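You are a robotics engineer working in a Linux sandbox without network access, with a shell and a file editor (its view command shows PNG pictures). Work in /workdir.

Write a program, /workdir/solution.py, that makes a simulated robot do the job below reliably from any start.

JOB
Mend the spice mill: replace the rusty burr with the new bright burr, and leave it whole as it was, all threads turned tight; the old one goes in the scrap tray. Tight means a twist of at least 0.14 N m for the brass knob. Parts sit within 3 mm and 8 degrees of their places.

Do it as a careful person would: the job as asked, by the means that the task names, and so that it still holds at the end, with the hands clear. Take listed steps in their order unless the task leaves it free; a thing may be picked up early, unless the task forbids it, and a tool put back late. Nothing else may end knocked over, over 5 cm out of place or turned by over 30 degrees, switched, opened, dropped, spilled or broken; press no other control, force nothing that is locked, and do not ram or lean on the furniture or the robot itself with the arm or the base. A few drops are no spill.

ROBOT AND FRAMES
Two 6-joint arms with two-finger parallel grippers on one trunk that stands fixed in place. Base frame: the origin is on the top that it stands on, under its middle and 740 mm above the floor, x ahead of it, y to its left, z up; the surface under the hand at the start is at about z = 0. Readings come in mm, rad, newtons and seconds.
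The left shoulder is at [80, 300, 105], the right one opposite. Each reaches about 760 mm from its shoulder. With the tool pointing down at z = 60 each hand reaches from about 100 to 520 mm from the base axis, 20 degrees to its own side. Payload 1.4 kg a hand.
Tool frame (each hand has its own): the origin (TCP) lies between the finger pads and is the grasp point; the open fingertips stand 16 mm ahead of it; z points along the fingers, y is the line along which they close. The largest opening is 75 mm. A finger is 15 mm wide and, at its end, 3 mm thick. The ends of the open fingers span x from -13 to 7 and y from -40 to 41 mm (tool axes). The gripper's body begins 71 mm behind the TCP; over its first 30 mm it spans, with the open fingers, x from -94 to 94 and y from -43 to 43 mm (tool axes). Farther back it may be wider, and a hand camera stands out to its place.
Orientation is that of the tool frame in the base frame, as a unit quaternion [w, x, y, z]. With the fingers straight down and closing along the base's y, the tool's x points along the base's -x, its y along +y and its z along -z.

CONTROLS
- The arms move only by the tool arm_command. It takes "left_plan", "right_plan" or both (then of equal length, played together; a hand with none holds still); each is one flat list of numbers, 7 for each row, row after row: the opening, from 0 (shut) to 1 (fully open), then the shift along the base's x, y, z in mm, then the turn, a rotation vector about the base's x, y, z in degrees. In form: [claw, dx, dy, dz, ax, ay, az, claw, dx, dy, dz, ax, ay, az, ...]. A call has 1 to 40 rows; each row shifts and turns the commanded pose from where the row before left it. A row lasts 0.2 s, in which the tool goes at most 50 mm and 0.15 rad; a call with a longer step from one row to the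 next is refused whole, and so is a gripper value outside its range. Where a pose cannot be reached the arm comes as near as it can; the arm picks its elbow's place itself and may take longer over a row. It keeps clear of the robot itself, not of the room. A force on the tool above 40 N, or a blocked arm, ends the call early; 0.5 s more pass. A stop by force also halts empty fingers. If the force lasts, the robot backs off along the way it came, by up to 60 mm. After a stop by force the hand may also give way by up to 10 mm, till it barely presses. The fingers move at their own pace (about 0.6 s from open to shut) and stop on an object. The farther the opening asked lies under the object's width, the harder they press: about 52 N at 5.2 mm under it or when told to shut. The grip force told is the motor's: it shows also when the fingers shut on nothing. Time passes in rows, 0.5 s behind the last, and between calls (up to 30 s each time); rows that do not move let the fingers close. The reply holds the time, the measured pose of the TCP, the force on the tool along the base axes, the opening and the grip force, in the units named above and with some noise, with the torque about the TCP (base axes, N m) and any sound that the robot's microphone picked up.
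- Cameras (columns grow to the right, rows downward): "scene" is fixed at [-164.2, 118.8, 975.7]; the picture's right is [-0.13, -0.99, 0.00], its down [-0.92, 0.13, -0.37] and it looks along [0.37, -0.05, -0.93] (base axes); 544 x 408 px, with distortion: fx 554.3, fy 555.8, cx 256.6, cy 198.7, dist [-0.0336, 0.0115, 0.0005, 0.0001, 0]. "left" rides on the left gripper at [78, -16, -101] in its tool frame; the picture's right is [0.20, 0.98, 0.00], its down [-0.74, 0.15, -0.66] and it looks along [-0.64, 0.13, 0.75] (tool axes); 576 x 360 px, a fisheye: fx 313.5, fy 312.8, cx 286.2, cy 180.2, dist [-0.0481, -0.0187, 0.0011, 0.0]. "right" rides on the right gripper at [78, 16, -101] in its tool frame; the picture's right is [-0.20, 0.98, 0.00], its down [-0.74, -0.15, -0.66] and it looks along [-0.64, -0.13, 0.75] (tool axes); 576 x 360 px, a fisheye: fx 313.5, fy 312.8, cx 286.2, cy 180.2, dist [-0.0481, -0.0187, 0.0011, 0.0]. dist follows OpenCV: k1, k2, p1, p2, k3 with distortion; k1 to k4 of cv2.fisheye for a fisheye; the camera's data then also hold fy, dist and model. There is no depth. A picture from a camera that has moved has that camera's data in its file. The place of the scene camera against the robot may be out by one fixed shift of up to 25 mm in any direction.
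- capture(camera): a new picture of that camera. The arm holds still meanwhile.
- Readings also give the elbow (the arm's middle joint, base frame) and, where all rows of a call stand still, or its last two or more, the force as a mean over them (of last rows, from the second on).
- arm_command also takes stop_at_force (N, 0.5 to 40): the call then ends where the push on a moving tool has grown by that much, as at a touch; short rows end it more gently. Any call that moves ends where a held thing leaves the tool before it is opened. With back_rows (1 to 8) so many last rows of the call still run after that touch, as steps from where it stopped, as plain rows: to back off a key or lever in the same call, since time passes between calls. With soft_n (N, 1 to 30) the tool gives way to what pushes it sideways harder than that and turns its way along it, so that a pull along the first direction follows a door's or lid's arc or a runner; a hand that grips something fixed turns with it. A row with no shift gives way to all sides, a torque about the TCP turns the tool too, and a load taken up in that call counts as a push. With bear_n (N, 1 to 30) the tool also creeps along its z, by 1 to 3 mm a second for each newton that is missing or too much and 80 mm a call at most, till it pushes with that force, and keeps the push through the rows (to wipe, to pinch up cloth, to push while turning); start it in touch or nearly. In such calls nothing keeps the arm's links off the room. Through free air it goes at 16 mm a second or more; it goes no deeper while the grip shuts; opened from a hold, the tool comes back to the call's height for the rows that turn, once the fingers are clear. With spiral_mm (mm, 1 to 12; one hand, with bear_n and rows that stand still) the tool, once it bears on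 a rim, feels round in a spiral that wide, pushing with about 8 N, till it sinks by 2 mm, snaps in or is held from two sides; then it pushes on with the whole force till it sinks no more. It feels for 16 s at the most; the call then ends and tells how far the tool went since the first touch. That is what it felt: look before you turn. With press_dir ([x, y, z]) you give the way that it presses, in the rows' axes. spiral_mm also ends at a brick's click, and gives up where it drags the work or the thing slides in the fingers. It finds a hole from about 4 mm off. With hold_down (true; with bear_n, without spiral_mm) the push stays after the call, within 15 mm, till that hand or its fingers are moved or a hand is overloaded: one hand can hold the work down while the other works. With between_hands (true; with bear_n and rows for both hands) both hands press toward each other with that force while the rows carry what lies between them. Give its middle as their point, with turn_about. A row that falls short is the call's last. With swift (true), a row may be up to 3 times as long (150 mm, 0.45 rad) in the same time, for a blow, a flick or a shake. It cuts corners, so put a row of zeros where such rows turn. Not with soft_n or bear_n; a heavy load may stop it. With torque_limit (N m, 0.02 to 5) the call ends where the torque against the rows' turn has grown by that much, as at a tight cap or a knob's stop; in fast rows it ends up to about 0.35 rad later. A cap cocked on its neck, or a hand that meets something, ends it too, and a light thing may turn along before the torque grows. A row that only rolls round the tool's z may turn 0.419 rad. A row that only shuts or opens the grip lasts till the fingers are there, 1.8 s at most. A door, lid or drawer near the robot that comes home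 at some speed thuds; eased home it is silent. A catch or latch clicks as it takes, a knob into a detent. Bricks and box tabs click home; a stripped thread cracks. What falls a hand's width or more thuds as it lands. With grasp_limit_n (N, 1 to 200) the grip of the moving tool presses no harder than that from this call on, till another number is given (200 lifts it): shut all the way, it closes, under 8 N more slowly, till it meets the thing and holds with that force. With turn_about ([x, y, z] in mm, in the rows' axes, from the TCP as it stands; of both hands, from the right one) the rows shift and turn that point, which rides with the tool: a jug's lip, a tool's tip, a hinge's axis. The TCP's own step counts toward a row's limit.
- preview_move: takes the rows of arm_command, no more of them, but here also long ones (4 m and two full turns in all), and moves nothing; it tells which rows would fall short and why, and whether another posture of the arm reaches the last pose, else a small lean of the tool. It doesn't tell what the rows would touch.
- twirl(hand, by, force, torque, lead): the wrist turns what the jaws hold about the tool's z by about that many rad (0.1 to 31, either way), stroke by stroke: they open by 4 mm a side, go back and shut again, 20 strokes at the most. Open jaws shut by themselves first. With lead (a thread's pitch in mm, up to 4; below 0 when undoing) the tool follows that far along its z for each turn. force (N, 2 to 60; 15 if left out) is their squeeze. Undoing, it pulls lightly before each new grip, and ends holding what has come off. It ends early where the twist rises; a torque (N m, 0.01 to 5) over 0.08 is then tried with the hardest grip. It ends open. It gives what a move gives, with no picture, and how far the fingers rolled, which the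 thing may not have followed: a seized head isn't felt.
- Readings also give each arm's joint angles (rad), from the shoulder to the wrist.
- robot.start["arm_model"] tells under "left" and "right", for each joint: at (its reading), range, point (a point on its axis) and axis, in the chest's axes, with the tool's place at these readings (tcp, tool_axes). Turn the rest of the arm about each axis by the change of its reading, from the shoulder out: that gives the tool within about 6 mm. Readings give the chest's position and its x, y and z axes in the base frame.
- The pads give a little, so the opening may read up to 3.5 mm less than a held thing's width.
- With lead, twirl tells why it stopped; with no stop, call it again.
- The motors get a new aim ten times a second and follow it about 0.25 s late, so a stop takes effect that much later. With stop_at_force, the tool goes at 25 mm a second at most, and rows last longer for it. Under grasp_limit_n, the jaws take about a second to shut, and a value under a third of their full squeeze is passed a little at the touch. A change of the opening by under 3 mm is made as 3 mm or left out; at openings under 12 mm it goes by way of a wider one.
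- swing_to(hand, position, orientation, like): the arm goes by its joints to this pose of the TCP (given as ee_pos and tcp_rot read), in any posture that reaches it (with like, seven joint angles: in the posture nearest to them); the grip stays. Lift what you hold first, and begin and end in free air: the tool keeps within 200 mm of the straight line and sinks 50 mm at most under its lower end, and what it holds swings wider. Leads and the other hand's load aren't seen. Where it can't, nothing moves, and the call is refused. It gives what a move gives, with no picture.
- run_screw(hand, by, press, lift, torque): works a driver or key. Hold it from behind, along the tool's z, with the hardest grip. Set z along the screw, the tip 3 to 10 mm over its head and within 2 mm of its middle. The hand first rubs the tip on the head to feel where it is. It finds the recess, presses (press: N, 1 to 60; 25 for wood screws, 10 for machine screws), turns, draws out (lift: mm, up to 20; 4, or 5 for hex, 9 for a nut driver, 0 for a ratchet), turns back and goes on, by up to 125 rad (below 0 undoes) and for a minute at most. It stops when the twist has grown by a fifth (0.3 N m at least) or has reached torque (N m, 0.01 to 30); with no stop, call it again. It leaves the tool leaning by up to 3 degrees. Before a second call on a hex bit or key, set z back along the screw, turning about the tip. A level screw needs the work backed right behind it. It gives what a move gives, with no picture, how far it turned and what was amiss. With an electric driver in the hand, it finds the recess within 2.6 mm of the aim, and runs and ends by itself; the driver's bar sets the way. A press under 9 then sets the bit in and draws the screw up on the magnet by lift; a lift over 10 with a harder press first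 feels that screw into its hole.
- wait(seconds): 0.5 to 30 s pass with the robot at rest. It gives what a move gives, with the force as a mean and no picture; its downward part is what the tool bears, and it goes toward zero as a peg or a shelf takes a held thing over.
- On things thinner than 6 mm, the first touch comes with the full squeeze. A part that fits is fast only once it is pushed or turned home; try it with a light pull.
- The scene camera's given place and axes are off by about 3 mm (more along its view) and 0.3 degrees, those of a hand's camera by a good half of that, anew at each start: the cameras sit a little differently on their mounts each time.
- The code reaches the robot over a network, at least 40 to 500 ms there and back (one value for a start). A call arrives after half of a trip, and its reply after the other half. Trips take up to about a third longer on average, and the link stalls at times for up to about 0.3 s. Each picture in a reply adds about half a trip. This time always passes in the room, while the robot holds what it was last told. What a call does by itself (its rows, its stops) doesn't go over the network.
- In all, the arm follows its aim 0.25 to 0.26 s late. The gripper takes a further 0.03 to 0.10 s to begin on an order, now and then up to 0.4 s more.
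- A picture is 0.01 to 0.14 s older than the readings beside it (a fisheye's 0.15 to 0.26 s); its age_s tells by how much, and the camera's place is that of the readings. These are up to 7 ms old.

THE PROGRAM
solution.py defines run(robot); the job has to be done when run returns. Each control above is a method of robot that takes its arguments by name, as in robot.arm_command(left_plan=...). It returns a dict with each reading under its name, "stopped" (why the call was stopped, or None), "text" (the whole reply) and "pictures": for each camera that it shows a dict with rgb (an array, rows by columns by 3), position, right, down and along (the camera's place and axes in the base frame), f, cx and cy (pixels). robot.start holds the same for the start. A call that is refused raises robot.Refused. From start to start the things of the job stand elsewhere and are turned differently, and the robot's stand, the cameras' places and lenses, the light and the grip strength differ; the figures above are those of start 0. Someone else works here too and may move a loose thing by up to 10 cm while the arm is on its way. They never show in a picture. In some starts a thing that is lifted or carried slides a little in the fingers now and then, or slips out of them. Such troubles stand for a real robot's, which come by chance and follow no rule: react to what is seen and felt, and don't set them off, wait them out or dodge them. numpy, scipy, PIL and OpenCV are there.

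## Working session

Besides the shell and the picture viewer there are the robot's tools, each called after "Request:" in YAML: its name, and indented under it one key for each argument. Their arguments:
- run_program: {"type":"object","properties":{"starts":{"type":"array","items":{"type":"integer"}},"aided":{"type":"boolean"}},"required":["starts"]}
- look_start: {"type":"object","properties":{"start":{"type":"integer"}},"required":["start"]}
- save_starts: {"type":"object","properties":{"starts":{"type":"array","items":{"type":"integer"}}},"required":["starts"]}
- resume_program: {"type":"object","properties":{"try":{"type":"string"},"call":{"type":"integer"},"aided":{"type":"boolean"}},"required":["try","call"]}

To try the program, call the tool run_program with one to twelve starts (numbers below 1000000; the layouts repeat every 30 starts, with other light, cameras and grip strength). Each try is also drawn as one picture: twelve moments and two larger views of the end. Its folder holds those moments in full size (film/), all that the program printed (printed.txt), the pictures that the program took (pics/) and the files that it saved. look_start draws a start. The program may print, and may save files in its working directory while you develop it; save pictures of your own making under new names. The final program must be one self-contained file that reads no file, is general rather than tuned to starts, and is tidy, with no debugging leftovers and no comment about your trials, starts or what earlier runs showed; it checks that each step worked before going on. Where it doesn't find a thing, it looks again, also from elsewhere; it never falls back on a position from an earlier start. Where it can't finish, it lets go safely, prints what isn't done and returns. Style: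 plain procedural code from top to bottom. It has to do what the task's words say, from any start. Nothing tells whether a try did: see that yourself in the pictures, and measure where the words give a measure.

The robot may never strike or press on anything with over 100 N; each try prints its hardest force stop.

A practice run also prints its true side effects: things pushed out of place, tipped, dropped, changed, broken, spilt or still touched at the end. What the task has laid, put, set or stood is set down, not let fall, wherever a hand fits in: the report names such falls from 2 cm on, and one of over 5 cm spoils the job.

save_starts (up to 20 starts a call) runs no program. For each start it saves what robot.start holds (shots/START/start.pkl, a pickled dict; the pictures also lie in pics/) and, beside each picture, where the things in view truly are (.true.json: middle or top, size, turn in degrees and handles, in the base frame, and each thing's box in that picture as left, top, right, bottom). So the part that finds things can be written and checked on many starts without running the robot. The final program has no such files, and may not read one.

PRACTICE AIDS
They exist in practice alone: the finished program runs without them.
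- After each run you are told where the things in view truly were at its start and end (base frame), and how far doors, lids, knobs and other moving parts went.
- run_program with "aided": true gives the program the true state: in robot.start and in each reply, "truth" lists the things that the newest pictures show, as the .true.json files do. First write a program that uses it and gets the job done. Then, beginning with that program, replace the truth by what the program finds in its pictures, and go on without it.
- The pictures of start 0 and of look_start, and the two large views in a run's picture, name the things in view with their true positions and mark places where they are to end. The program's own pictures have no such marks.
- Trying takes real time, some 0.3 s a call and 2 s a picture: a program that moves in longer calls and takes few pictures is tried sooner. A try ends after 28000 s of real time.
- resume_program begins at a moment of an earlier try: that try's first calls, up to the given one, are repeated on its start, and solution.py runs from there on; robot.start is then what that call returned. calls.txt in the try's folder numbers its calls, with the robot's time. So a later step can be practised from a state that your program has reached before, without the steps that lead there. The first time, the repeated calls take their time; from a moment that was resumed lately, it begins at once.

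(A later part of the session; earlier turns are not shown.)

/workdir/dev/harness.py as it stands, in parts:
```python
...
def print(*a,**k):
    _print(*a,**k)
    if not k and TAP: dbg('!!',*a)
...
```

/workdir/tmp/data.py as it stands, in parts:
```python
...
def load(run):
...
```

```bash
cd /workdir && cat dev/harness.py; cat dev/e_plan.py
```

```text
# ---- development harness
import pickle, time, traceback
np.set_printoptions(suppress=True, linewidth=200, precision=2)
LOG=[]; DBG=open('dbg.txt','w'); VIEWS=[]; STATE={}; TAP=None; JOB=None
def dbg(*a): print(*a,file=DBG); DBG.flush()
class Tap:
    def __init__(s,robot): s._r=robot; s.start=robot.start; s.Refused=robot.Refused; s.n=0; s.truth={}; s.t=0; s._t(robot.start)
    def _t(s,r):
        s.t=r.get('time_s',s.t)
        for t in r.get('truth') or []:
            if 'centre' in t: s.truth[t['name']]=t
    def __getattr__(s,name):
        f=getattr(s._r,name)
        def g(**kw):
            r=f(**kw); s.n+=1; s._t(r); LOG.append((name,kw,{k:v for k,v in r.items() if k!='pictures'}))
            if r.get('stopped'): dbg(f'   #{s.n} STOP',r['stopped'][:110])
            return r
        return g
def ang(T):
    a=Rotation.from_matrix(T[:3,:3]@np.diag([-1.,1,-1])).as_euler('ZYX',degrees=True); return np.round([a[0],-a[1],a[2]],1)
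def fmt(x):
    if isinstance(x,np.ndarray) and x.shape==(4,4): return f"<{x[0,3]:.1f} {x[1,3]:.1f} {x[2,3]:.1f} y{heading(x[:3,0]):.1f} t{tilt(x):.1f}>"
    if isinstance(x,SimpleNamespace):
        if hasattr(x,'support'): return f"fit{fmt(x.T)} s{x.support:.2f} n{x.count}"
        if hasattr(x,'lens'): return f"view{getattr(x,'n','')}"
        if hasattr(x,'cost'): return f"{x.arm.side} c{x.cost:.1f} {x.G[:3,3].round().astype(int)} {ang(x.G)[:2]}"
        return getattr(x,'name',None) or getattr(x,'side','')
    if isinstance(x,(float,np.floating)): return f"{x:.2f}"
    if isinstance(x,(tuple,list)): return '('+' '.join(fmt(i) for i in x[:4])+')'
    if isinstance(x,np.ndarray): return str(x) if x.size<7 else ''
    return getattr(x,'__name__',str(x))
def truth(name):
    t=[v for k,v in TAP.truth.items() if name.split()[0] in k and name.split()[-1] in k]
    return f"TRUE {t[0]['centre']} y{t[0]['yaw']} t{t[0]['tilt']}" if t else ''
DEPTH=[0]
def traced(name,enter=False):
    f=globals().get(name)
    if f is None: return
    def g(*a,**k):
        head=f"{name}({' '.join(fmt(x) for x in a if fmt(x))[:70]})"
        if enter: dbg(' '*DEPTH[0]+f"#{TAP.n} t{TAP.t:.0f} > {head}")
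        DEPTH[0]+=1
        try: r=f(*a,**k)
        except Trouble as e: dbg(' '*DEPTH[0]+f"#{TAP.n} {name} TROUBLE {e}"); raise
        finally: DEPTH[0]-=1
        th=[x for x in a if isinstance(x,SimpleNamespace) and hasattr(x,'grips')]
        if (not enter or r is not None) and not (name=='sight_mill' and r) and not (name in('spot_tray','spot_bore') and r is None): dbg(' '*DEPTH[0]+f"#{TAP.n} {head if not enter else '< '+name} = {fmt(r)}",truth(th[0].name) if th else '')
        if name in('spot_lying','spot_on_shaft','spot_in_mill') or name=='spot_tray' and r is not None: DBG.seek(DBG.tell()-1); dbg(f' score {JOB.score:.2f}',np.array(JOB.scores) if name in('spot_lying','spot_in_mill') else '')
        if name in('seat_burr','thread_burr'): dbg('   foot',fmt(foot(a[-2] if name=='thread_burr' else a[0])),truth('bright'))
        return r
    g.__name__=name; globals()[name]=g
_look=look
def look(arm):
    v=_look(arm); v.n=len(VIEWS)
    VIEWS.append(dict(tag=f'#{TAP.n}',side=arm.side,pic=v.lens,tool=v.tool,q=v.q,mount=arm.mount,gap=arm.gap,truth=dict(TAP.truth),state=snapshot())); return v
def snapshot():
    if JOB is None: return None
    return dict(arms=[{k:(v.name if k=='load' and v else v) for k,v in vars(a).items() if k not in('robot','reply','open_view','lookouts','cameras')} for a in JOB.arms],
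        things={n:{k:v for k,v in vars(t).items() if k in('T','mounted','last_seen','in_hand','width','grip')} for n,t in vars(JOB.things).items()},
        job={k:v for k,v in vars(JOB).items() if k not in('robot','arms','things','sightings','random')},sightings=[(s[0].side,*s[1:]) for s in JOB.sightings])
def restore(robot,run,call=None,view=None):
    V=pickle.load(open(f'/workdir/runs/{run}/views.pkl','rb')); st=V[view]['state'] if call is None else pickle.load(open(f'/workdir/runs/{run}/state.pkl','rb'))[call]
    start=pickle.load(open(f'/workdir/runs/{run}/log.pkl','rb'))[0]
    job=new_job(SimpleNamespace(start=start)); vars(job).update(st['job']); job.random=np.random.default_rng(0)
    for n,t in st['things'].items():
        th=getattr(job.things,n); vars(th).update(t); th.grip=th.grip if hasattr(th.grip,'T') else th.grips[0]
    job.robot=robot
    for a,d in zip(job.arms,st['arms']):
        vars(a).update(d); a.robot=robot; a.load=next((t for t in vars(job.things).values() if t.name==d['load']),None)
        w=[v for v in V if v['side']==a.side][0]; a.open_view=new_view(w['pic'],w['tool']@w['mount'],placed(gripper(w['gap']),w['tool']))
        if call is not None: plan_lookouts(a); take_reading(a,robot.start)
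    job.sightings=[(job.arms[s[0]=='right'],*s[1:]) for s in st['sightings']]
    return job
def checkpoint(tag): STATE[TAP.n]=snapshot(); dbg(f'== {tag} at call {TAP.n}')
_new_job=new_job
def new_job(robot):
    global JOB; JOB=_new_job(robot); return JOB
for _n in 'find_tray find take set_down start_thread tighten rearrange shove put_in_order let_go_here turn_crank thread_burr seat_burr'.split(): traced(_n,True)
for _n in 'sight_mill spot_tray spot_bore spot_lying spot_on_shaft spot_in_mill choose_grasp relocate in_hand_look lower'.split(): traced(_n)
_print=print
def print(*a,**k):
    _print(*a,**k)
    if not k and TAP: dbg('!!',*a)
_attempt=globals().get('attempt')
def attempt(job,step,*a): checkpoint(step.__name__); return _attempt(job,step,*a)
_run=globals().get('run')
def run(robot):
    global TAP; TAP=Tap(robot)
    try: (globals().get('main') or _run)(TAP)
    except Exception: dbg(traceback.format_exc()); print(traceback.format_exc()[-200:])
    finally:
        dbg('END',TAP.n,TAP.t,'cpu',time.process_time())
        pickle.dump((robot.start,LOG),open('log.pkl','wb')); pickle.dump(VIEWS,open('views.pkl','wb')); pickle.dump(STATE,open('state.pkl','wb'))
def overlay(view,items,sc=1.5):
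    im=cv2.resize((255*(view.rgb[:,:,::-1]/255)**.7).astype(np.uint8),None,fx=sc,fy=sc,interpolation=cv2.INTER_CUBIC)
    for shape,T in items:
        for p in outline(view,shape,T,view.hidden,3).uv: cv2.circle(im,tuple(((p+.5)*sc).astype(int)),1,(0,255,0),-1)
    return im
# ---------------------------------------------------------------- keeping clear

REST = np.radians([-25.0, -36.0, 112.0, 80.0, 90.0, 0.0])
TRAVEL_MARGIN, OTHER_ARMS_ROOM = 16.0, 185.0


def on_mill(job, z, yaw=0.0):
    """A frame on the mill's axis at height z."""
    return shift(*job.mill[:2, 3], z) @ spin(yaw)


def nearest_arm(job):
    return min(job.arms, key=lambda arm: distance(arm, job.mill[:3, 3]))


def placed_things(job, but=()):
    """The pieces of all parts whose places are known and that are not in a hand."""
    left_out = [*but, *(arm.load for arm in job.arms)]
    return [piece for thing in vars(job.things).values()
            if thing.T is not None and not any(thing is other for other in left_out)
            for piece in placed(thing.shape, thing.T)]


def standing_about(job, but=()):
    return placed_things(job, but) + ([] if job.tray is None else placed(TRAY, job.tray))


def lost(job):
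    return [thing for thing in vars(job.things).values() if thing.T is None]


def leaning(footprint):
    """The room that is left to something which stands on footprint and leans away from the robot."""
    return solid([(x + back, y, z) for x, y in footprint for back, z in ((0, 0), (180, 500), (800, 0), (800, 500))])


def obstacles(job, but=(), mill=MILL + SHAFT):
    """What the hand must not touch."""
    pieces = standing_about(job, but) + TRUNK + SHOULDERS + job.unknown + job.background
    if lost(job) or job.tray is None:
        pieces.append(UNSEEN)
    return bundle(pieces if job.mill is None else pieces + placed(mill, job.mill))


def bundle(pieces):
    planes = [piece.planes for piece in pieces if not piece.mark]
    return np.vstack(planes).astype(np.float32), np.cumsum([0] + [len(p) for p in planes[:-1]])


def clearances(scene, points):
    """How far points stay from each piece of the scene."""
    planes, firsts = scene
    return np.maximum.reduceat(planes[:, :3] @ points.T.astype(np.float32) + planes[:, 3:], firsts).min(1)


def clearance(scene, points):
    return clearances(scene, points).min()


def moving_points(arm):
    points = hand_points(arm.opening if arm.load is None else arm.gap)
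    return points if arm.load is None else np.vstack([points, apply(arm.load.in_hand, arm.load.points)])


def route(job, arm, goal, detours=0):
    """A joint path to the angles goal: up as far as needed, across and down; None if there is no free one.

    With detours, so many other postures are tried on the way, and the ends of the path may lie in narrow places.
    """
    scene, points = obstacles(job), moving_points(arm)

    def column(q, height):
        T = pose(arm, q)
        rise = height - T[2, 3]
        return [q] + ((trace(arm, between(T, shift(z=rise) @ T), q, give=60) or []) if rise > 5 else [])

    def gaps(q):
        there = apply(pose(arm, q), points)
        return np.r_[clearances(scene, there), there[:, 2].min()]

    def across(stops, margins):
        path = [q for a, b in zip(stops, stops[1:]) for q in np.linspace(a, b, int(np.abs(b - a).max() / 0.09) + 2)[1:]]
        return path if all(np.all(gaps(q) > margins) for q in path[::3] + path[1::3] + path[2::3]) else None

    for height in (0, 80, 120, 160, 195, 230, 270):
        up, down = column(arm.q, height), column(goal, height)[::-1]
        path = across([up[-1], down[0]], np.full(1, TRAVEL_MARGIN)) if gaps(up[-1]).min() > TRAVEL_MARGIN else None
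        if path:
            return up[1:] + path + down
    for height in (195, 160, 230) if detours else ():
        up, down = column(arm.q, height), column(goal, height)[::-1]
        margins = np.min([gaps(up[-1]) - 1, gaps(down[0]) - 1], axis=0).clip(-12, TRAVEL_MARGIN)
        stops = sorted(arm.lookouts, key=lambda q: np.linalg.norm(q - up[-1]) + np.linalg.norm(q - down[0]))
        for stop in [up[-1]] + stops[:8 * detours:8]:
            path = across([up[-1], stop, down[0]], margins)
            if path:
                return up[1:] + path + down
    return None


def travel(job, arm, goal):
    """Takes the arm to the joint angles goal, once the other arm has made room."""
    for other in job.arms:
        if other is not arm and not other.resting:
            retire(job, other)
    lead_to(job, arm, goal)


def lead_to(job, arm, goal):
    arm.resting = False
    follow(arm, route(job, arm, goal, 100))


def retire(job, arm):
    lead_to(job, arm, REST)
    arm.resting = True


def go(job, arm, T, within=None, give=8.0):
    travel(job, arm, within_reach(arm, joints_for(arm, T, give=give)))
    if within:
        move(arm, T, within, give=give)


# ---------------------------------------------------------------- choosing grasps and places

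def grasps(thing, grips, leans):
    """Ways to take the thing with level jaws: the tool's frame G, its lean and the grip.

    In the hopper the fingertips may also pinch it from any side.
    """
    floor, tips = apply(thing.T, thing.points)[:, 2].min(), np.array([[x, 0, 16] for x in (-5, 7)])
    for grip in grips:
        T = thing.T @ grip.T
        if grip.is_round:
            yaws = heading(T[:3, 2]) + np.arange(0, 360, 15 if abs(T[2, 2]) > 0.9 or in_mill(thing) else 180)
        else:
            yaws = heading(T[:3, 1]) + np.array([90, -90]) if abs(T[2, 1]) < 0.62 else []
        for yaw, lean, back in product(yaws, leans, (0, 5, 10) if in_mill(thing) else (0,)):
            G = tool_pose(T[:3, 3], yaw, lean)
            G = G @ shift(z=min(-back, (floor + 0.5 - apply(G, tips)[:, 2].min()) / G[2, 2]))
            yield SimpleNamespace(G=G, lean=lean, grip=grip)


def jaw_frame(in_hand, grip):
    """A frame, in the tool's axes, midway between the jaws at the grip: z is the grip's, y the jaws' line."""
    T = in_hand @ grip.T
    z = unit(T[:3, 2] * (1, 0, 1))
    return frame(np.c_[np.cross((0, 1, 0), z), (0, 1, 0), z], T[:3, 3] * (1, 0, 1))


def gripped(in_hand, grip):
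    """A thing's frame in the hand once the jaws have squared it and drawn it to their middle."""
    jaws = jaw_frame(in_hand, grip)
    return jaws @ spin(heading((inv(jaws) @ in_hand @ grip.T)[:3, 0])) @ inv(grip.T)


def backed(G):
    """Where the hand waits before it takes a thing at G, and after it has let go of it."""
    return G @ shift(z=-55)


def awkwardness(arm, G):
    """How far a tool frame is from the arm's easiest ones."""
    turn = wrap(heading(np.cross(G[:3, 1], UP)) - facing(arm, G[:3, 3]))
    return (turn / 70) ** 2 + ((distance(arm, G[:3, 3]) - 240) / 150) ** 2


def whim(job):
    """A cost by chance, so that what has just failed is tried in another way."""
    return job.failures * job.random.random()


@lru_cache
def open_hand(opening):
    return hand_points(opening)


def above_table(G):
    points = open_hand(50)
    return apply(G, points[points[:, 2] < -20])[:, 2].min() > 6


def hand_room(arm, scene, G, opening):
    """How far the open hand stays from everything at G and behind it; negative if it cannot get there."""
    room = min(clearance(scene, apply(G, open_hand(opening))), distance(arm, G[:3, 3] * (1, -1, 1)) - OTHER_ARMS_ROOM)
    if room < 0 or not above_table(G) or joints_for(arm, G) is None or joints_for(arm, backed(G), give=12) is None:
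        return -1.0
    return min(room, *(clearance(scene, apply(T, open_hand(opening))) for T in (G @ shift(z=-28), backed(G))))


def allowed(job, arm, G):
    """Whether the robot's guard against touching itself lets the hand come down to G, with a little room to spare."""
    way = [shift(z=50) @ backed(G), backed(G), G] + [shift(x, y, -6) @ G for x, y in ((0, -6), (-6, 0), (0, 6), (6, 0))]
    path = [q for q in (joints_for(arm, T, give=60) for T in way) if q is not None]
    objection = preview(arm, [*np.linspace(arm.q, path[0], 9)[1:-1], *path])
    makes_room = not all(other.resting for other in job.arms if other is not arm)
    return "robot's body" not in objection and (makes_room or "other arm" not in objection)


def closes_freely(scene, itself, G, opening, width):
    """Whether the open fingers pass the thing itself, and meet nothing else as they close."""
    return clearance(itself, apply(G, open_hand(opening))) > 1 and all(
        clearance(scene, apply(G, open_hand(gap))) > -0.5 for gap in (width, (opening + width) / 2))


def choose_grasp(job, thing, grips, leans, serves, arms=None):
    """The best of the thing's grasps, with its arm, such that serves(arm, in_hand) holds; or None."""
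    scene = obstacles(job, [thing] + mounted(job) * thing.mounted, [] if thing.mounted else GRAZED_MILL + SHAFT)
    itself, best = bundle(placed(thing.shape, thing.T)), None
    options = [(awkwardness(arm, grasp.G) + abs(grasp.lean - leans[0]) / 25 + 0.02 * grasp.G[2, 3] + whim(job),
                arm, grasp) for arm in arms or job.arms for grasp in grasps(thing, grips, leans)]
    for cost, arm, grasp in sorted(options, key=lambda option: option[0]):
        if best and cost > best.cost:
            break
        opening = opening_for(thing, grasp.grip)
        room = hand_room(arm, scene, grasp.G, opening)
        cost += max(0, 22 - room) / (1.5 if in_mill(thing) else 4)
        if (room > 0.5 and (best is None or cost < best.cost)
                and closes_freely(scene, itself, grasp.G, opening, grasp.grip.width)
                and serves(arm, gripped(inv(grasp.G) @ thing.T, grasp.grip))
                and (thing.mounted or allowed(job, arm, grasp.G))):
            best = SimpleNamespace(**vars(grasp), cost=cost, arm=arm)
    return best


def opening_for(thing, grip):
    return grip.width + (9 if in_mill(thing) else 20)


def choose_shove(job, thing):
    """An arm, the frames in which its shut fingers begin and end a push that frees the thing, and the push; or None."""
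    scene, itself = obstacles(job, but=[thing], mill=HOLLOW_MILL + SHAFT), bundle(placed(thing.shape, thing.T))
    points, hand, ways = apply(thing.T, thing.points), open_hand(0), []
    middle = np.r_[points[:, :2].mean(0), points[:, 2].min() + 1.5]
    for way in [length * spin(yaw)[:3, 0] for length in (30, 60) for yaw in range(0, 360, 20)]:
        gaps = [clearance(scene, points + part * way) for part in (0, 0.2, 0.5, 1)]
        remoteness = min(abs(distance(arm, middle + way) - 260) for arm in job.arms)
        if min(gaps) > min(gaps[0], 5) - 2:
            ways.append((remoteness / 5 - min(gaps[-1], 70) + 10 * whim(job), way))
    for _, way in sorted(ways, key=lambda option: option[0]):
        for arm in sorted(job.arms, key=lambda arm: distance(arm, middle)):
            for turn, lean in product((0, 30, -30, 60, -60, 90, -90), (0, 20, -20, 40, -33)):
                G = tool_pose(middle, facing(arm, middle) + turn, lean) @ shift(z=-16)
                starts = (shift(*-back * unit(way)) @ G for back in range(15, 70, 4))
                first = next((T for T in starts if clearance(itself, apply(T, hand)) > 6), None)
                if first is not None and hand_room(arm, scene, first, 0) > 1:
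                    last = shift(*way + 6 * unit(way)) @ first
                    if all(hand_room(arm, scene, T, 0) > 1 for T in between(first, last)):
                        return SimpleNamespace(arm=arm, first=first, last=last, way=way)
    return None


def in_mill(thing):
    """Whether a thing has fallen into the hopper or onto the mill."""
    return thing.T is not None and not thing.mounted and apply(thing.T, thing.middle)[2] > 48


def mounted(job):
    return [thing for thing in vars(job.things).values() if thing.mounted]


def can_lift(job, arm, in_hand, yaw, low, high):
    """Whether the arm can move a thing, held like this, along the mill's axis."""
    return all(joints_for(arm, on_mill(job, z, yaw) @ inv(in_hand)) is not None for z in (high, low))


def places(job, arm, thing, in_hand, spots, attitude):
    """Frames, the best first, for setting a held thing down in that attitude on one of spots, (cost, point) pairs."""
    if not above_table(resting(thing, attitude, spots[0][1]) @ inv(in_hand)):
        return
    scene, options, waiting = obstacles(job, but=[thing]), [], []
    yaw = heading(np.cross((attitude @ inv(in_hand))[:3, 1], UP))
    for cost, spot in spots:
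        for turn in range(-90, 91, 30):
            T = resting(thing, spin(facing(arm, spot) + turn - yaw) @ attitude, spot)
            options.append((cost + awkwardness(arm, T @ inv(in_hand)) + whim(job), T, spot))
    for cost, T, spot in sorted(options, key=lambda option: option[0]):
        while waiting and waiting[0][0] < cost:
            yield waiting.pop(0)[1]
        room = hand_room(arm, scene, T @ inv(in_hand), 50)
        if spot[2] == 0:
            room = min(room, clearance(scene, apply(T, thing.points)) - 20)
        if room > 4:
            insort(waiting, (cost + max(0, 25 - room) / 4, T), key=lambda option: option[0])
    yield from (T for _, T in waiting)


def free_spots(job, arm, thing):
    """Places on the table where a thing is out of the way, each with its cost, cheapest near the mill."""
    scene, worker = obstacles(job, but=[thing]), nearest_arm(job)
    loose = [other.T[:2, 3] for other in vars(job.things).values()
             if other is not thing and other.T is not None and not other.mounted]
    spots = []
    for spot in table_grid(0, 25).reshape(-1, 3):
        handy = 140 < distance(arm, spot) < 420 and spot[0] > 50
        room = clearance(scene, spot + [[0, 0, 10], [0, 0, 70]]) if handy else 0
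        if room > 35:
            crowding = sum(max(0, 140 - np.linalg.norm(spot[:2] - other)) for other in loose) + 3 * max(0, 70 - room)
            remoteness = np.linalg.norm(spot[:2] - job.mill[:2, 3]) / 2 + 2 * max(0, distance(worker, spot) - 360)
            spots.append(((crowding + remoteness) / 30, spot))
    if not spots:
        raise Trouble(f"there is no free place for the {thing.name}")
    return sorted(spots, key=lambda spot: spot[0])[:60]
```

```bash
cd /workdir && python3 - <<'E'
import pickle,numpy as np
s,L=pickle.load(open('runs/046_start433/log.pkl','rb'))
np.set_printoptions(suppress=True,linewidth=200,precision=2)
for i in (165,166,167,168,170,171):
    nm,kw,r=L[i-1]
    print('#',i,{k:v for k,v in kw.items() if 'plan' not in k}); 
    if i in(166,167,170): print(np.array(kw['left_plan']).reshape(-1,7)[:20])
    print(r['text'][:1100]); print(r['stopped'])
E
grep -n "#16[0-9]\|#17[0-2]\|#15[0-9]" runs/046_start433/dbg.txt | head -30
```

```text
# 165 {'grasp_limit_n': 200}
time_s: 437.8
left_ee_pos: [188.6, 80.8, 91.6]
left_tcp_rot: [0.143, 0.499, 0.85, -0.096]
left_ft_force: [1.4, -1.5, 2.8]
left_mean force: [0.43, -0.74, 2.66]
left_wrist_torque: [0.17, 0.05, 0.01]
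left_finger_gap: 20.1
left_grip_force: 54.1
left_joint angles: [1.025, -0.215, 0.0, 2.145, 0.864, 1.539, -0.031]
left_elbow: [41.0, 331.0, 363.0]
right_ee_pos: [192.0, -364.1, 198.9]
right_tcp_rot: [0.21, 0.21, 0.953, -0.056]
right_ft_force: [0.2, 0.3, 0.3]
right_mean force: [0.04, 0.04, -0.1]
right_wrist_torque: [0.02, 0.01, -0.01]
right_finger_gap: 75.0
right_grip_force: 0.1
right_joint angles: [-0.428, -0.642, 0.0, 1.963, 1.382, 1.593, 0.003]
right_elbow: [-65.9, -243.1, 316.1]
left joints allow a turn about the tool's z of: [2.094, -2.269]
chest position: [0.1, -0.0, 104.9]
chest axes: [[1.0, 0.0, 0.0], [0.0, 1.0, 0.0], [0.0, 0.0, 1.0]]
None
# 166 {}
[[ 0.    0.82 -1.37 17.04 -1.23 -0.74 -0.  ]
 [ 0.   -0.12  0.2   6.32 -0.02 -0.01 -0.  ]
 [ 0.   -0.12  0.2   6.31 -0.02 -0.01 -0.  ]
 [ 0.   -0.12  0.2   6.31 -0.02 -0.01 -0.  ]
 [ 0.   -0.12  0.2   6.31 -0.02 -0.01 -0.  ]
 [ 0.   -0.08  0.13  5.75  0.1   0.06 -0.  ]
 [ 0.    0.05 -0.08  4.35  0.39  0.24 -0.  ]
 [ 0.    0.22 -0.36  2.97  0.67  0.41 -0.  ]
 [ 0.    0.03 -0.05  5.54  0.14  0.09 -0.  ]
 [ 0.   -0.04  0.06  6.29 -0.02 -0.01 -0.  ]
 [ 0.   -0.04  0.06  6.29 -0.02 -0.01 -0.  ]
 [ 0.   -0.04  0.06  6.28 -0.02 -0.01 -0.  ]
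 [ 0.   -0.04  0.06  6.28 -0.02 -0.01 -0.  ]
 [ 0.   -0.04  0.07  6.28 -0.02 -0.01 -0.  ]
 [ 0.   -0.04  0.07  6.27 -0.02 -0.01 -0.  ]
 [ 0.   -0.05  0.07  6.27 -0.02 -0.01 -0.  ]
 [ 0.    0.    0.    0.    0.    0.    0.  ]]
time_s: 441.8
left_ee_pos: [190.0, 80.0, 188.8]
left_tcp_rot: [0.145, 0.498, 0.849, -0.098]
left_ft_force: [-1.3, 2.9, -7.0]
left_wrist_torque: [-0.11, -0.07, -0.01]
left_finger_gap: 14.7
left_grip_force: 53.9
left_joint angles: [1.019, -0.188, 0.0, 1.738, 1.241, 1.536, -0.037]
left_elbow: [45.1, 325.0, 364.1]
right_ee_pos: [192.0, -364.1, 198.9]
right_tcp_rot: [0.21, 0.21, 0.953, -0.056]
right_ft_force: [0.4, -0.6, 1.5]
right_wrist_torque: [0.0, 0.0, -0.01]
right_finger_gap: 75.0
right_grip_force: 0.1
right_joint angles: [-0.428, -0.642, 0.0, 1.963, 1.382, 1.593, 0.003]
right_elbow: [-65.9, -243.1, 316.1]
left joints allow a turn about the tool's z of: [2.094, -2.269]
chest position: [0.1, -0.0, 104.9]
chest axes: [[1.0, 0.0, 0.0], [0.0, 1.0, 0.0], [0.0, 0.0, 1.0]]
None
# 167 {}
[[  0.     1.41  -0.85   4.64  -0.02  -0.01   0.17]
 [  0.     3.43 -14.88   5.53   0.2    0.28   4.58]
 [  0.     2.69 -15.68   4.49   0.03   0.26   3.99]
 [  0.     2.27 -16.16   3.43  -0.07   0.17   3.98]
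 [  0.     1.83 -16.56   2.37  -0.17   0.09   3.98]
 [  0.     1.36 -16.86   1.32  -0.28   0.02   3.97]
 [  0.     0.87 -17.07   0.28  -0.39  -0.06   3.95]
 [  0.     0.37 -17.18  -0.74  -0.5   -0.13   3.93]
 [  0.    -0.14 -17.19  -1.73  -0.61  -0.19   3.91]
 [  0.    -0.66 -17.1   -2.7   -0.73  -0.25   3.89]
 [  0.    -1.17 -16.91  -3.62  -0.85  -0.31   3.86]
 [  0.    -1.69 -16.62  -4.5   -0.97  -0.36   3.83]
 [  0.    -2.19 -16.24  -5.34  -1.09  -0.41   3.8 ]
 [  0.     0.     0.     0.     0.     0.     0.  ]
 [  0.    -0.86   4.22 -31.04   4.96   1.58   0.77]
 [  0.    -0.45   0.09 -22.56   3.15   0.93   0.68]
 [  0.     1.53  -5.17 -10.97  -2.66  -0.79   0.07]
 [  0.     0.08  -0.28 -23.16   0.     0.     0.  ]
 [  0.     0.09  -0.3  -23.13   0.     0.     0.  ]
 [  0.     0.     0.     0.     0.     0.     0.  ]]
time_s: 444.3
left_ee_pos: [195.0, 49.1, 190.9]
left_tcp_rot: [0.093, 0.348, 0.932, 0.039]
left_ft_force: [1.0, -2.3, 0.9]
left_wrist_torque: [-0.1, -0.04, 0.07]
left_finger_gap: 0.0
left_grip_force: 38.1
left_joint angles: [1.126, 0.162, 0.0, 1.374, 1.525, 1.758, 0.403]
left_elbow: [87.0, 243.0, 366.0]
right_ee_pos: [192.0, -364.2, 198.9]
right_tcp_rot: [0.21, 0.211, 0.953, -0.056]
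right_ft_force: [-0.4, 0.1, 0.2]
right_wrist_torque: [0.0, -0.02, 0.01]
right_finger_gap: 75.0
right_grip_force: 0.1
right_joint angles: [-0.428, -0.642, 0.0, 1.963, 1.382, 1.593, 0.003]
right_elbow: [-65.9, -243.1, 316.1]
left joints allow a turn about the tool's z of: [0.0, 0.0]
chest position: [0.1, -0.1, 104.9]
chest axes: [[1.0, 0.0, 0.0], [0.0, 1.0, 0.0], [0.0, 0.0, 1.0]]
stops so far: 1, the hardest at 40 N
stopped in row 9 (left hand): the force on the tool passed its limit at 40 N (the readings are from after the stop); the commanded pose is now the measured one
stopped in row 9 (left hand): the force on the tool passed its limit at 40 N (the readings are from after the stop); the commanded pose is now the measured one
# 168 {}
time_s: 445.4
left_ee_pos: [194.1, 54.7, 193.4]
left_tcp_rot: [0.09, 0.361, 0.927, 0.043]
left_ft_force: [1.2, -4.3, 3.0]
left_mean force: [0.99, -3.4, 1.82]
left_wrist_torque: [-0.05, -0.07, 0.05]
left_finger_gap: 0.0
left_grip_force: 37.5
left_joint angles: [1.124, 0.154, 0.0, 1.375, 1.539, 1.758, 0.374]
left_elbow: [85.9, 244.9, 366.0]
right_ee_pos: [192.0, -364.1, 198.9]
right_tcp_rot: [0.21, 0.211, 0.953, -0.056]
right_ft_force: [-0.4, 0.6, 0.7]
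right_mean force: [0.23, 0.1, 0.03]
right_wrist_torque: [0.01, 0.03, 0.02]
right_finger_gap: 75.0
right_grip_force: 0.1
right_joint angles: [-0.428, -0.642, 0.0, 1.963, 1.382, 1.593, 0.003]
right_elbow: [-65.9, -243.1, 316.1]
left joints allow a turn about the tool's z of: [0.0, 0.0]
chest position: [0.1, -0.0, 104.9]
chest axes: [[1.0, 0.0, 0.0], [0.0, 1.0, 0.0], [0.0, 0.0, 1.0]]
stops so far: 1, the hardest at 40 N
None
# 170 {}
[[  0.67  15.49  25.43   6.84  -1.19   0.43   1.71]
 [  0.67  13.63  19.79   3.28  -1.01  -0.13   3.73]
 [  0.67  11.37  20.44   2.86  -0.99  -0.24   3.72]
 [  0.67   9.1   20.84   2.44  -0.95  -0.36   3.71]
 [  0.67   6.87  20.99   2.01  -0.91  -0.46   3.7 ]
 [  0.67   4.71  20.9    1.59  -0.85  -0.56   3.69]
 [  0.67   2.63  20.59   1.18  -0.79  -0.66   3.68]
 [  0.67   0.66  20.07   0.76  -0.71  -0.75   3.68]
 [  0.67  -1.18  19.38   0.35  -0.62  -0.83   3.67]
 [  0.67  -2.88  18.52  -0.05  -0.53  -0.9    3.66]
 [  0.67  -4.41  17.53  -0.45  -0.43  -0.96   3.66]
 [  0.67  -5.77  16.42  -0.84  -0.32  -1.     3.65]
 [  0.67  -6.96  15.23  -1.23  -0.21  -1.04   3.65]
 [  0.67  -7.97  13.97  -1.6   -0.09  -1.07   3.64]
 [  0.67  -8.8   12.68  -1.96   0.03  -1.08   3.64]
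 [  0.67  -9.45  11.37  -2.32   0.15  -1.08   3.64]
 [  0.67  -9.94  10.07  -2.66   0.27  -1.06   3.64]
 [  0.67 -10.28   8.8   -2.99   0.39  -1.04   3.64]
 [  0.67   0.     0.     0.     0.     0.     0.  ]
 [  0.67   0.     0.     0.     0.     0.     0.  ]]
time_s: 447.9
left_ee_pos: [194.1, 54.8, 193.4]
left_tcp_rot: [0.09, 0.361, 0.927, 0.043]
left_ft_force: [0.9, -2.8, 1.2]
left_wrist_torque: [-0.07, -0.03, 0.06]
left_finger_gap: 50.1
left_grip_force: 0.1
left_joint angles: [1.122, 0.154, 0.0, 1.375, 1.539, 1.758, 0.374]
left_elbow: [85.9, 246.1, 366.0]
left hand out of reach, approached as far as the arm can: row 1 (row 1: joint 4 at its end (1 is at the shoulder); short by 31.0 mm and 0.035 rad)
right_ee_pos: [192.0, -364.1, 198.9]
right_tcp_rot: [0.21, 0.211, 0.953, -0.056]
right_ft_force: [0.1, 0.4, 0.5]
right_wrist_torque: [0.01, 0.01, 0.01]
right_finger_gap: 75.0
right_grip_force: 0.1
right_joint angles: [-0.428, -0.642, 0.0, 1.963, 1.382, 1.593, 0.003]
right_elbow: [-65.9, -243.1, 316.1]
left joints allow a turn about the tool's z of: [0.0, 0.0]
chest position: [0.1, -0.0, 104.9]
chest axes: [[1.0, 0.0, 0.0], [0.0, 1.0, 0.0], [0.0, 0.0, 1.0]]
stops so far: 1, the hardest at 40 N
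None
# 171 {}
time_s: 448.7
left_ee_pos: [194.1, 54.9, 193.4]
left_tcp_rot: [0.09, 0.361, 0.927, 0.043]
left_ft_force: [1.3, -3.7, 1.2]
left_wrist_torque: [-0.04, -0.06, 0.07]
left_finger_gap: 50.1
left_grip_force: 0.2
left_joint angles: [1.122, 0.154, 0.0, 1.375, 1.539, 1.758, 0.374]
left_elbow: [85.9, 246.1, 366.0]
left hand out of reach, approached as far as the arm can: row 1 (row 1: joint 4 at its end (1 is at the shoulder); short by 4.0 mm and 0.017 rad)
right_ee_pos: [192.0, -364.1, 198.9]
right_tcp_rot: [0.21, 0.211, 0.953, -0.056]
right_ft_force: [0.2, -0.4, 0.5]
right_wrist_torque: [-0.03, 0.02, -0.02]
right_finger_gap: 75.0
right_grip_force: 0.0
right_joint angles: [-0.428, -0.642, 0.0, 1.963, 1.382, 1.593, 0.003]
right_elbow: [-65.9, -243.1, 316.1]
left joints allow a turn about the tool's z of: [0.0, 0.0]
chest position: [0.1, -0.0, 104.9]
chest axes: [[1.0, 0.0, 0.0], [0.0, 1.0, 0.0], [0.0, 0.0, 1.0]]
stops so far: 1, the hardest at 40 N
None
24:  #150 spot_lying(view22 crank [284.84 395.23  20.5 ]) = <250.0 381.1 -2.5 y23.1 t1.4> TRUE [282.0, 389.0, 21.0] y22.0 t0 score 0.90 [0.9  0.43 0.42 0.41 0.4  0.47 0.52 0.58]
25: #150 relocate(crank view22) = True TRUE [282.0, 389.0, 21.0] y22.0 t0
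27:#150 t402 > find_tray()
28: #153 spot_tray(view23 None) = <206.4 -121.3 0.0 y91.0 t0.0>  score 0.74 
29: #155 spot_tray(view24 [ 206.37 -121.28    0.  ]) = <203.6 -120.2 0.0 y90.7 t0.0>  score 0.62 
30:#155 choose_grasp(rusty burr ( ) (20 15 25 30) serves None) = left c1.8 [194  81  90] [-60.  20.] TRUE [185.0, 80.0, 78.0] y-90.0 t0
31:#155 t420 > take(rusty burr left c1.8 [194  81  90] [-60.  20.])
32:#165 < take = True TRUE [185.0, 80.0, 78.0] y-84.0 t0
33:#166 t442 > set_down(left <203.6 -120.2 4.0 y-41.1 t0.1>)
34:   #167 STOP stopped in row 9 (left hand): the force on the tool passed its limit at 40 N (the readings are from after the 
35: #167 set_down TROUBLE the rusty burr slipped out of the fingers
37:#167 t444 > put_in_order()
38: #171 put_in_order TROUBLE the left arm was stopped on its way
40:#171 t449 > put_in_order()
```

```bash
cd /workdir && cat dev/c_shapes.py; cat dev/a_geom.py
```

```text
# ---------------------------------------------------------------- shapes, as unions of convex solids

def solid(points):
    points = np.asarray(points, float)
    return SimpleNamespace(corners=points, planes=np.unique(ConvexHull(points).equations.round(5), axis=0),
                           mark=np.ptp(points, axis=0).min() < 0.1)


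def turned(*profile, at=(0, 0)):
    """A solid of revolution from (radius, height) pairs."""
    a = np.arange(36) * np.pi / 18
    return solid(np.vstack([np.c_[at[0] + r * np.cos(a), at[1] + r * np.sin(a), np.full(36, z)]
                            for r, z in profile]))


def block(xs, ys, zs):
    return solid([(x, y, z) for x in xs for y in ys for z in zs])


def ring(radius, z):
    """A mark: an edge that lies on a face."""
    return turned((radius, z - 0.01), (radius, z))


def square(half, z, longer=0):
    return block((-half - longer, half + longer), (-half, half), (z - 0.01, z))


def placed(shape, T):
    out = []
    for piece in shape:
        normals = piece.planes[:, :3] @ T[:3, :3].T
        out.append(SimpleNamespace(corners=apply(T, piece.corners), mark=piece.mark,
                                   planes=np.c_[normals, piece.planes[:, 3] - normals @ T[:3, 3]]))
    return out


def scatter(shape):
    """Points on and in a shape's pieces."""
    corners = [piece.corners if len(piece.corners) <= 8 else piece.corners[::6] for piece in shape if not piece.mark]
    points = [(c[:, None] + (c - c[:, None]) * t).reshape(-1, 3) for c in corners for t in (0.25, 0.5)]
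    return np.unique(np.vstack(points).round(1), axis=0)


def enclosed(shape, points, depth):
    """Which of points lie more than depth inside a shape."""
    return np.any([np.max(points @ piece.planes[:, :3].T + piece.planes[:, 3], axis=1) < -depth
                   for piece in shape if not piece.mark], axis=0)


def gripper(gap):
    """Both fingers, then the body, in the tool's axes."""
    tip = np.array([[5.8, 0.1, 15.6], [6.4, 2.7, 15.7], [-4.6, 0.1, 15.6], [-4.6, 2.1, 15.6]])
    knee = np.array([[6.7, 7.5, -12.1], [6.7, 0.4, -12.1], [-17.8, 0.1, 1.1], [-17.8, 4.1, 1.1]])
    root = np.array([[7.3, 20.7, -45.2], [7, 22, -55], [7, 2, -55], [-52, 2.1, -41.1], [-52, 14, -41.1]])
    fingers = [solid((np.vstack(part) + (0, gap / 2, 0)) * (1, side, 1))
               for side in (1, -1) for part in ((tip, knee), (knee, root))]
    return fingers + [block((-90, 10), (-62, 62), (-100, -52))]


def hand_points(gap):
    """Points all over the hand, in the tool's axes: fingers, palm, wrist and camera."""
    webs = [solid([(x, side * (gap / 2 + y), z) for x, z in ((8, -57), (8, -42), (-50, -35), (-95, -57))
                   for y in (0, 30)]) for side in (1, -1)]
    return scatter(gripper(gap)[:4] + webs + [block((-95, 9), (-44, 44), (-100, -57)),
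                                             block((-85, 0), (-45, 45), (-215, -100)),
                                             block((64, 100), (-32, 32), (-126, -88))])


# The mill's frame lies on its axis, level with the rim; its spout points along -x.
RIM = 78.0
MILL = placed([turned((46, 0), (46, 4.3), (28, 12)), turned((28, 12), (27.5, 42.5)),
               turned((27.5, 42.5), (52, 74.7), (52, 78)), ring(48, 78), block((-12, 12), (-64, 64), (0, 4.2)),
               solid([(x, y, z) for x, z in ((-25, 24.4), (-57.4, 11.2), (-28.8, 33.5), (-61.1, 20.3))
                      for y in (-12.2, 12.2)])], shift(z=-RIM))
# The same with an open hopper: as it is seen, and as it counts for the fingers, which may graze its wall.
HOLLOW_MILL, GRAZED_MILL = (MILL[:2] + MILL[4:] + [
    solid([(r * np.cos(a), r * np.sin(a), z - RIM) for a in np.radians([first, first + 20])
           for r, z in ((27.5 - wall, 43), (27.5, 43), (52, 74.7), (52, 78), (52 - wall, 78))])
    for first in range(0, 360, 20)] for wall in (4.2, 0.5))
# The loose parts' frames lie on their axes, at their feet.
KNOB = [turned((14.9, 6), (14.9, 16.5), (13.3, 20)), turned((10, 0), (10, 6)), ring(13.1, 20), ring(4.35, 20),
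        ring(9.9, 0), ring(4.35, 0), ring(14.8, 6)]
CRANK = [block((-14, 14), (-14, 14), (0, 8.2)), block((14, 77), (-6.8, 6.8), (0, 4.8)), square(7.7, 8.2),
         turned((5.2, 4.8), (11.9, 22.3), (11.9, 35), (4.8, 41), at=(70, 0))]
BURR = [turned((17.2, 0), (17.2, 5.5), (11.6, 24)), turned((11.1, 24), (11.1, 62)),
        block((-7.5, 7.5), (-7.5, 7.5), (62, 71.5)),
        ring(4.5, 71.5), square(7.4, 71.5), ring(11.1, 62), square(7.6, 62)]
SHAFT = [turned((3.9, 42 - RIM), (3.9, 126 - RIM))]
TRAY = [square(46, 4.1, 15), square(49, 25, 15),
        block((-65, 65), (-50, -45), (0, 25)), block((-65, 65), (45, 50), (0, 25)),
        block((-65, -60), (-50, 50), (0, 25)), block((60, 65), (-50, 50), (0, 25))]
TRUNK = [turned((52, 0), (52, 40), (36, 110)), turned((24, 110), (24, 600))] + [
    piece for y in (300, -300)
    for piece in (block((22, 98), (y - 102, y + 102), (0, 12)), turned((52, 12), (52, 140), at=(60, y)))]
SHOULDERS = [turned((70, 0), (70, 150), at=(60, y)) for y in (300, -300)]
BURR_SEAT, CRANK_SEAT, KNOB_SEAT, SHAFT_TIP, TRAY_FLOOR = 42.0, 104.0, 114.0, 126.0, 4.0


def new_grip(point, width, is_round=True, across=False):
    """A place for the fingers: they close along its frame's y, or anyhow about its z where it is round."""
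    return SimpleNamespace(T=frame(rot([np.pi / 2 * across, 0, 0]), point), width=width, is_round=is_round)


def new_thing(name, parts, seat, grips, spare_grips, rests):
    """A loose part of the mill.

    parts: (shape, colour cue) pairs; seat: the height of its foot in the mill;
    spare_grips: those that only serve to get it out of a narrow place;
    rests: the turns (degrees) from upright in which it stays lying.
    """
    shape = [piece for part in parts for piece in part[0]]
    points = scatter(shape)
    return SimpleNamespace(name=name, parts=parts, shape=shape, points=points, seat=seat,
                           middle=(points.min(0) + points.max(0)) / 2, grips=grips, spare_grips=spare_grips,
                           rests=[frame(rot(np.radians(turn))) for turn in [(0, 0, 0), *rests]],
                           T=None, mounted=False, last_seen=None, in_hand=None, grip=None, width=None)


def new_things():
    burr = (BURR_SEAT, [new_grip((0, 0, 48), 22), new_grip((0, 0, 57), 22)],
            [new_grip((0, 0, 5), 34), new_grip((0, 0, 34), 22), new_grip((0, 0, 78), 18)], [(0, 96.5, 0)])
    return SimpleNamespace(
        knob=new_thing("knob", [(KNOB, "brass")], KNOB_SEAT, [new_grip((0, 0, 12), 30)],
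                       [new_grip((0, 0, 10), 20, is_round=False, across=True)], [(0, 47, 0), (0, 90, 0), (0, 180, 0)]),
        crank=new_thing("crank", [(CRANK[:3], "black"), (CRANK[3:], "wood")], CRANK_SEAT,
                        [new_grip((0, 0, 4), 28, is_round=False), new_grip((70, 0, 29), 24)],
                        [new_grip((0, 0, 4), 8, is_round=False, across=True),
                         new_grip((36, 0, 2.4), 14, is_round=False)],
                        [(79, 6, 0), (-79, 6, 0), (91, 0, 0), (-91, 0, 0), (130, -56, 0), (-130, -56, 0),
                         (0, -157.5, 0)]),
        rusty=new_thing("rusty burr", [(BURR, "rust")], *burr),
        bright=new_thing("bright burr", [(BURR, "steel")], *burr))


def resting(thing, attitude, spot):
    """The frame of a thing that lies in that attitude with its middle over spot."""
    turn = frame(attitude[:3, :3])
    x, y, _ = apply(turn, thing.middle)
    return shift(*spot - np.array([x, y, apply(turn, thing.points)[:, 2].min()])) @ turn


def settled(thing, T, floor):
    """Where a thing comes to rest that is let go at T, close above the height floor."""
    turn = min((tilt(rest) - tilt(T) for rest in thing.rests), key=abs)
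    attitude = frame(rot(unit(np.cross(UP, T[:3, 2])) * np.radians(turn))) @ T
    return resting(thing, attitude, np.r_[apply(T, thing.middle)[:2], floor])


"""Mends the spice mill: swaps the rusty burr for the bright one and puts the mill together again.

Everything is found by fitting the things' shapes into the pictures of the hand cameras. The mill, which is bolted
down, also serves to learn where the hands truly are. Knob and crank wait on the table while the burrs are swapped.
Each step is checked by sight or by feel; a part that has been lost or moved is looked for and taken up again.
"""

from bisect import insort
from functools import lru_cache
from itertools import islice, product
from types import SimpleNamespace

import cv2
import numpy as np
from scipy.optimize import least_squares
from scipy.spatial import ConvexHull, KDTree
from scipy.spatial.transform import Rotation

UP = np.array([0.0, 0.0, 1.0])


class Trouble(Exception):
    """A step that cannot be carried out as things stand."""


# ---------------------------------------------------------------- frames (mm, rad)

def frame(rotation=np.eye(3), position=(0, 0, 0)):
    T = np.eye(4)
    T[:3, :3], T[:3, 3] = rotation, position
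    return T


def shift(x=0.0, y=0.0, z=0.0):
    return frame(position=(x, y, z))


def rot(vector):
    return cv2.Rodrigues(np.asarray(vector, float))[0]


def rotvec(rotation):
    return Rotation.from_matrix(rotation).as_rotvec()


def spin(degrees):
    return frame(rot(UP * np.radians(degrees)))


def inv(T):
    return frame(T[:3, :3].T, -T[:3, :3].T @ T[:3, 3])


def apply(T, points):
    return np.asarray(points, float) @ T[:3, :3].T + T[:3, 3]


def unit(v):
    return v / (np.linalg.norm(v, axis=-1, keepdims=True) + 1e-12)


def difference(A, B):
    """Shift and turn, in the outer axes, that take frame A to frame B."""
    return np.r_[B[:3, 3] - A[:3, 3], rotvec(B[:3, :3] @ A[:3, :3].T)]


def displaced(T, d):
    return frame(rot(d[3:]) @ T[:3, :3], T[:3, 3] + d[:3])


def heading(v):
    return np.degrees(np.arctan2(v[1], v[0]))


def tilt(T):
    return np.degrees(np.arccos(np.clip(T[2, 2], -1, 1)))


def wrap(degrees, period=360.0):
    return (degrees + period / 2) % period - period / 2


def tool_pose(position, yaw, lean=0.0):
    """Fingers down, the camera looking along yaw, the fingertips swung forward by lean (degrees)."""
    R = Rotation.from_euler("ZY", [yaw, -lean], degrees=True).as_matrix()
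    return frame(R @ np.diag([-1.0, 1.0, -1.0]), position)
```

```bash
cd /workdir && grep -ln "swing_to" dev/*.py tmp/*.py | head; grep -l "out of reach" runs/*/printed.txt | head; python3 - <<'E'
import pickle,glob,re
n=0
for f in sorted(glob.glob('runs/04[0-6]*/log.pkl')+glob.glob('runs/03[5-9]*/log.pkl')):
    try: s,L=pickle.load(open(f,'rb'))
    except Exception as e: continue
    n+=1
    hits=[(i+1,re.findall(r'[^\n]*out of reach[^\n]*',r['text'])[0][-110:]) for i,(nm,kw,r) in enumerate(L) if nm=='arm_command' and 'out of reach' in r.get('text','')]
    if hits: print(f,len(hits),hits[:2])
print(n)
print(s['arm_model']['left']['range'])
E
cat dev/ex18.py; cat mk.sh; cat tmp/ed.py
```

```text
dev/ex2.py
runs/037_start38/log.pkl 6 [(315, 'pproached as far as the arm can: row 1 (row 1: the arm would meet the other arm; short by 10.0 mm and 0.0 rad)'), (316, 'roached as far as the arm can: row 1 (row 1: the arm would meet the other arm; short by 10.0 mm and 0.017 rad)')]
runs/037_start68/log.pkl 29 [(243, 'approached as far as the arm can: row 2 (row 2: the arm would meet the other arm; short by 8.0 mm and 0.0 rad)'), (246, 'proached as far as the arm can: row 3 (row 3: the arm would meet the other arm; short by 34.0 mm and 0.07 rad)')]
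runs/037_start98/log.pkl 3 [(241, 'approached as far as the arm can: row 2 (row 2: the arm would meet the other arm; short by 8.0 mm and 0.0 rad)'), (244, 'roached as far as the arm can: row 3 (row 3: the arm would meet the other arm; short by 23.0 mm and 0.052 rad)')]
runs/038_start119/log.pkl 1 [(355, "r as the arm can: row 1 (row 1: the arm can't take that pose from this posture; short by 0.0 mm and 0.087 rad)")]
runs/042_start355/log.pkl 1 [(340, "hed as far as the arm can: row 18 (row 18: the arm would meet the robot's body; short by 9.0 mm and 0.035 rad)")]
runs/043_start389/log.pkl 1 [(329, "r as the arm can: row 1 (row 1: the arm can't take that pose from this posture; short by 0.0 mm and 0.087 rad)")]
runs/046_start433/log.pkl 44 [(170, 's far as the arm can: row 1 (row 1: joint 4 at its end (1 is at the shoulder); short by 31.0 mm and 0.035 rad)'), (171, 'as far as the arm can: row 1 (row 1: joint 4 at its end (1 is at the shoulder); short by 4.0 mm and 0.017 rad)')]
81
[[-2.58309, 3.01942], [-1.53589, 2.05949], [0.0, 0.0], [0.03491, 3.05433], [-1.53589, 1.53589], [0.03491, 3.10669], [-2.05949, 2.05949]]
# fault injection: drops over the mill
import os, json
PLANS=json.load(open('/workdir/tmp/plans.json'))
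def _claim():
    for k in range(len(PLANS)):
        try: os.close(os.open(f'/workdir/tmp/claims/{k}',os.O_CREAT|os.O_EXCL)); return k
        except FileExistsError: pass
    return 0
PLAN=[]
def _drop(arm,phase):
    load=arm.load
    for p in PLAN:
        if load is not None and p[0] in load.name and p[1]==phase:
            PLAN.remove(p); d=np.array(p[2:5],float)
            if d.any(): move(arm,shift(*d)@pose(arm),give=20)
            print('INJECT',p)
            load.T, load.last_seen, load.mounted, arm.load = None, pose(arm)[:3, 3], False, None
            set_opening(arm,min(75,load.width+22)); send(arm,still(arm,5))
            dbg('   dropped',truth(load.name))
            raise Trouble('injected drop of the '+load.name)
_sd=set_down
def set_down(job,arm,T):
    if near_to(foot(arm)[:3,3],job.mill[:3,3],25): _drop(arm,'off')
    return _sd(job,arm,T)
_ta=take_aim
def take_aim(job,arm):
    _ta(job,arm); _drop(arm,'on')
_lf=lift
def lift(arm,rise,*a):
    if arm.load.mounted and any(p[0] in arm.load.name and p[1]=='mid' for p in PLAN):
        p=[p for p in PLAN if p[0] in arm.load.name and p[1]=='mid'][0]; _lf(arm,p[5]); _drop(arm,'mid')
    return _lf(arm,rise,*a)
def main(robot):
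    PLAN.extend(PLANS[_claim()]); _run(robot)
#!/bin/sh
cat dev/[a-h]_*.py dev/harness.py $1 > solution.py
def sub(f,a,b,cnt=1):
    f='/workdir/dev/'+f; s=open(f).read(); assert a in s,(f,a); open(f,'w').write(s.replace(a,b,cnt))
def cut(f,a,b,new):
    f='/workdir/dev/'+f; s=open(f).read(); i=s.index(a); j=s.index(b,i) if b else len(s); open(f,'w').write(s[:i]+new+s[j:])
A,B,C,D,E,F,G,H='a_geom.py b_arm.py c_shapes.py d_vision.py e_plan.py f_find.py g_hand.py h_job.py'.split()
```

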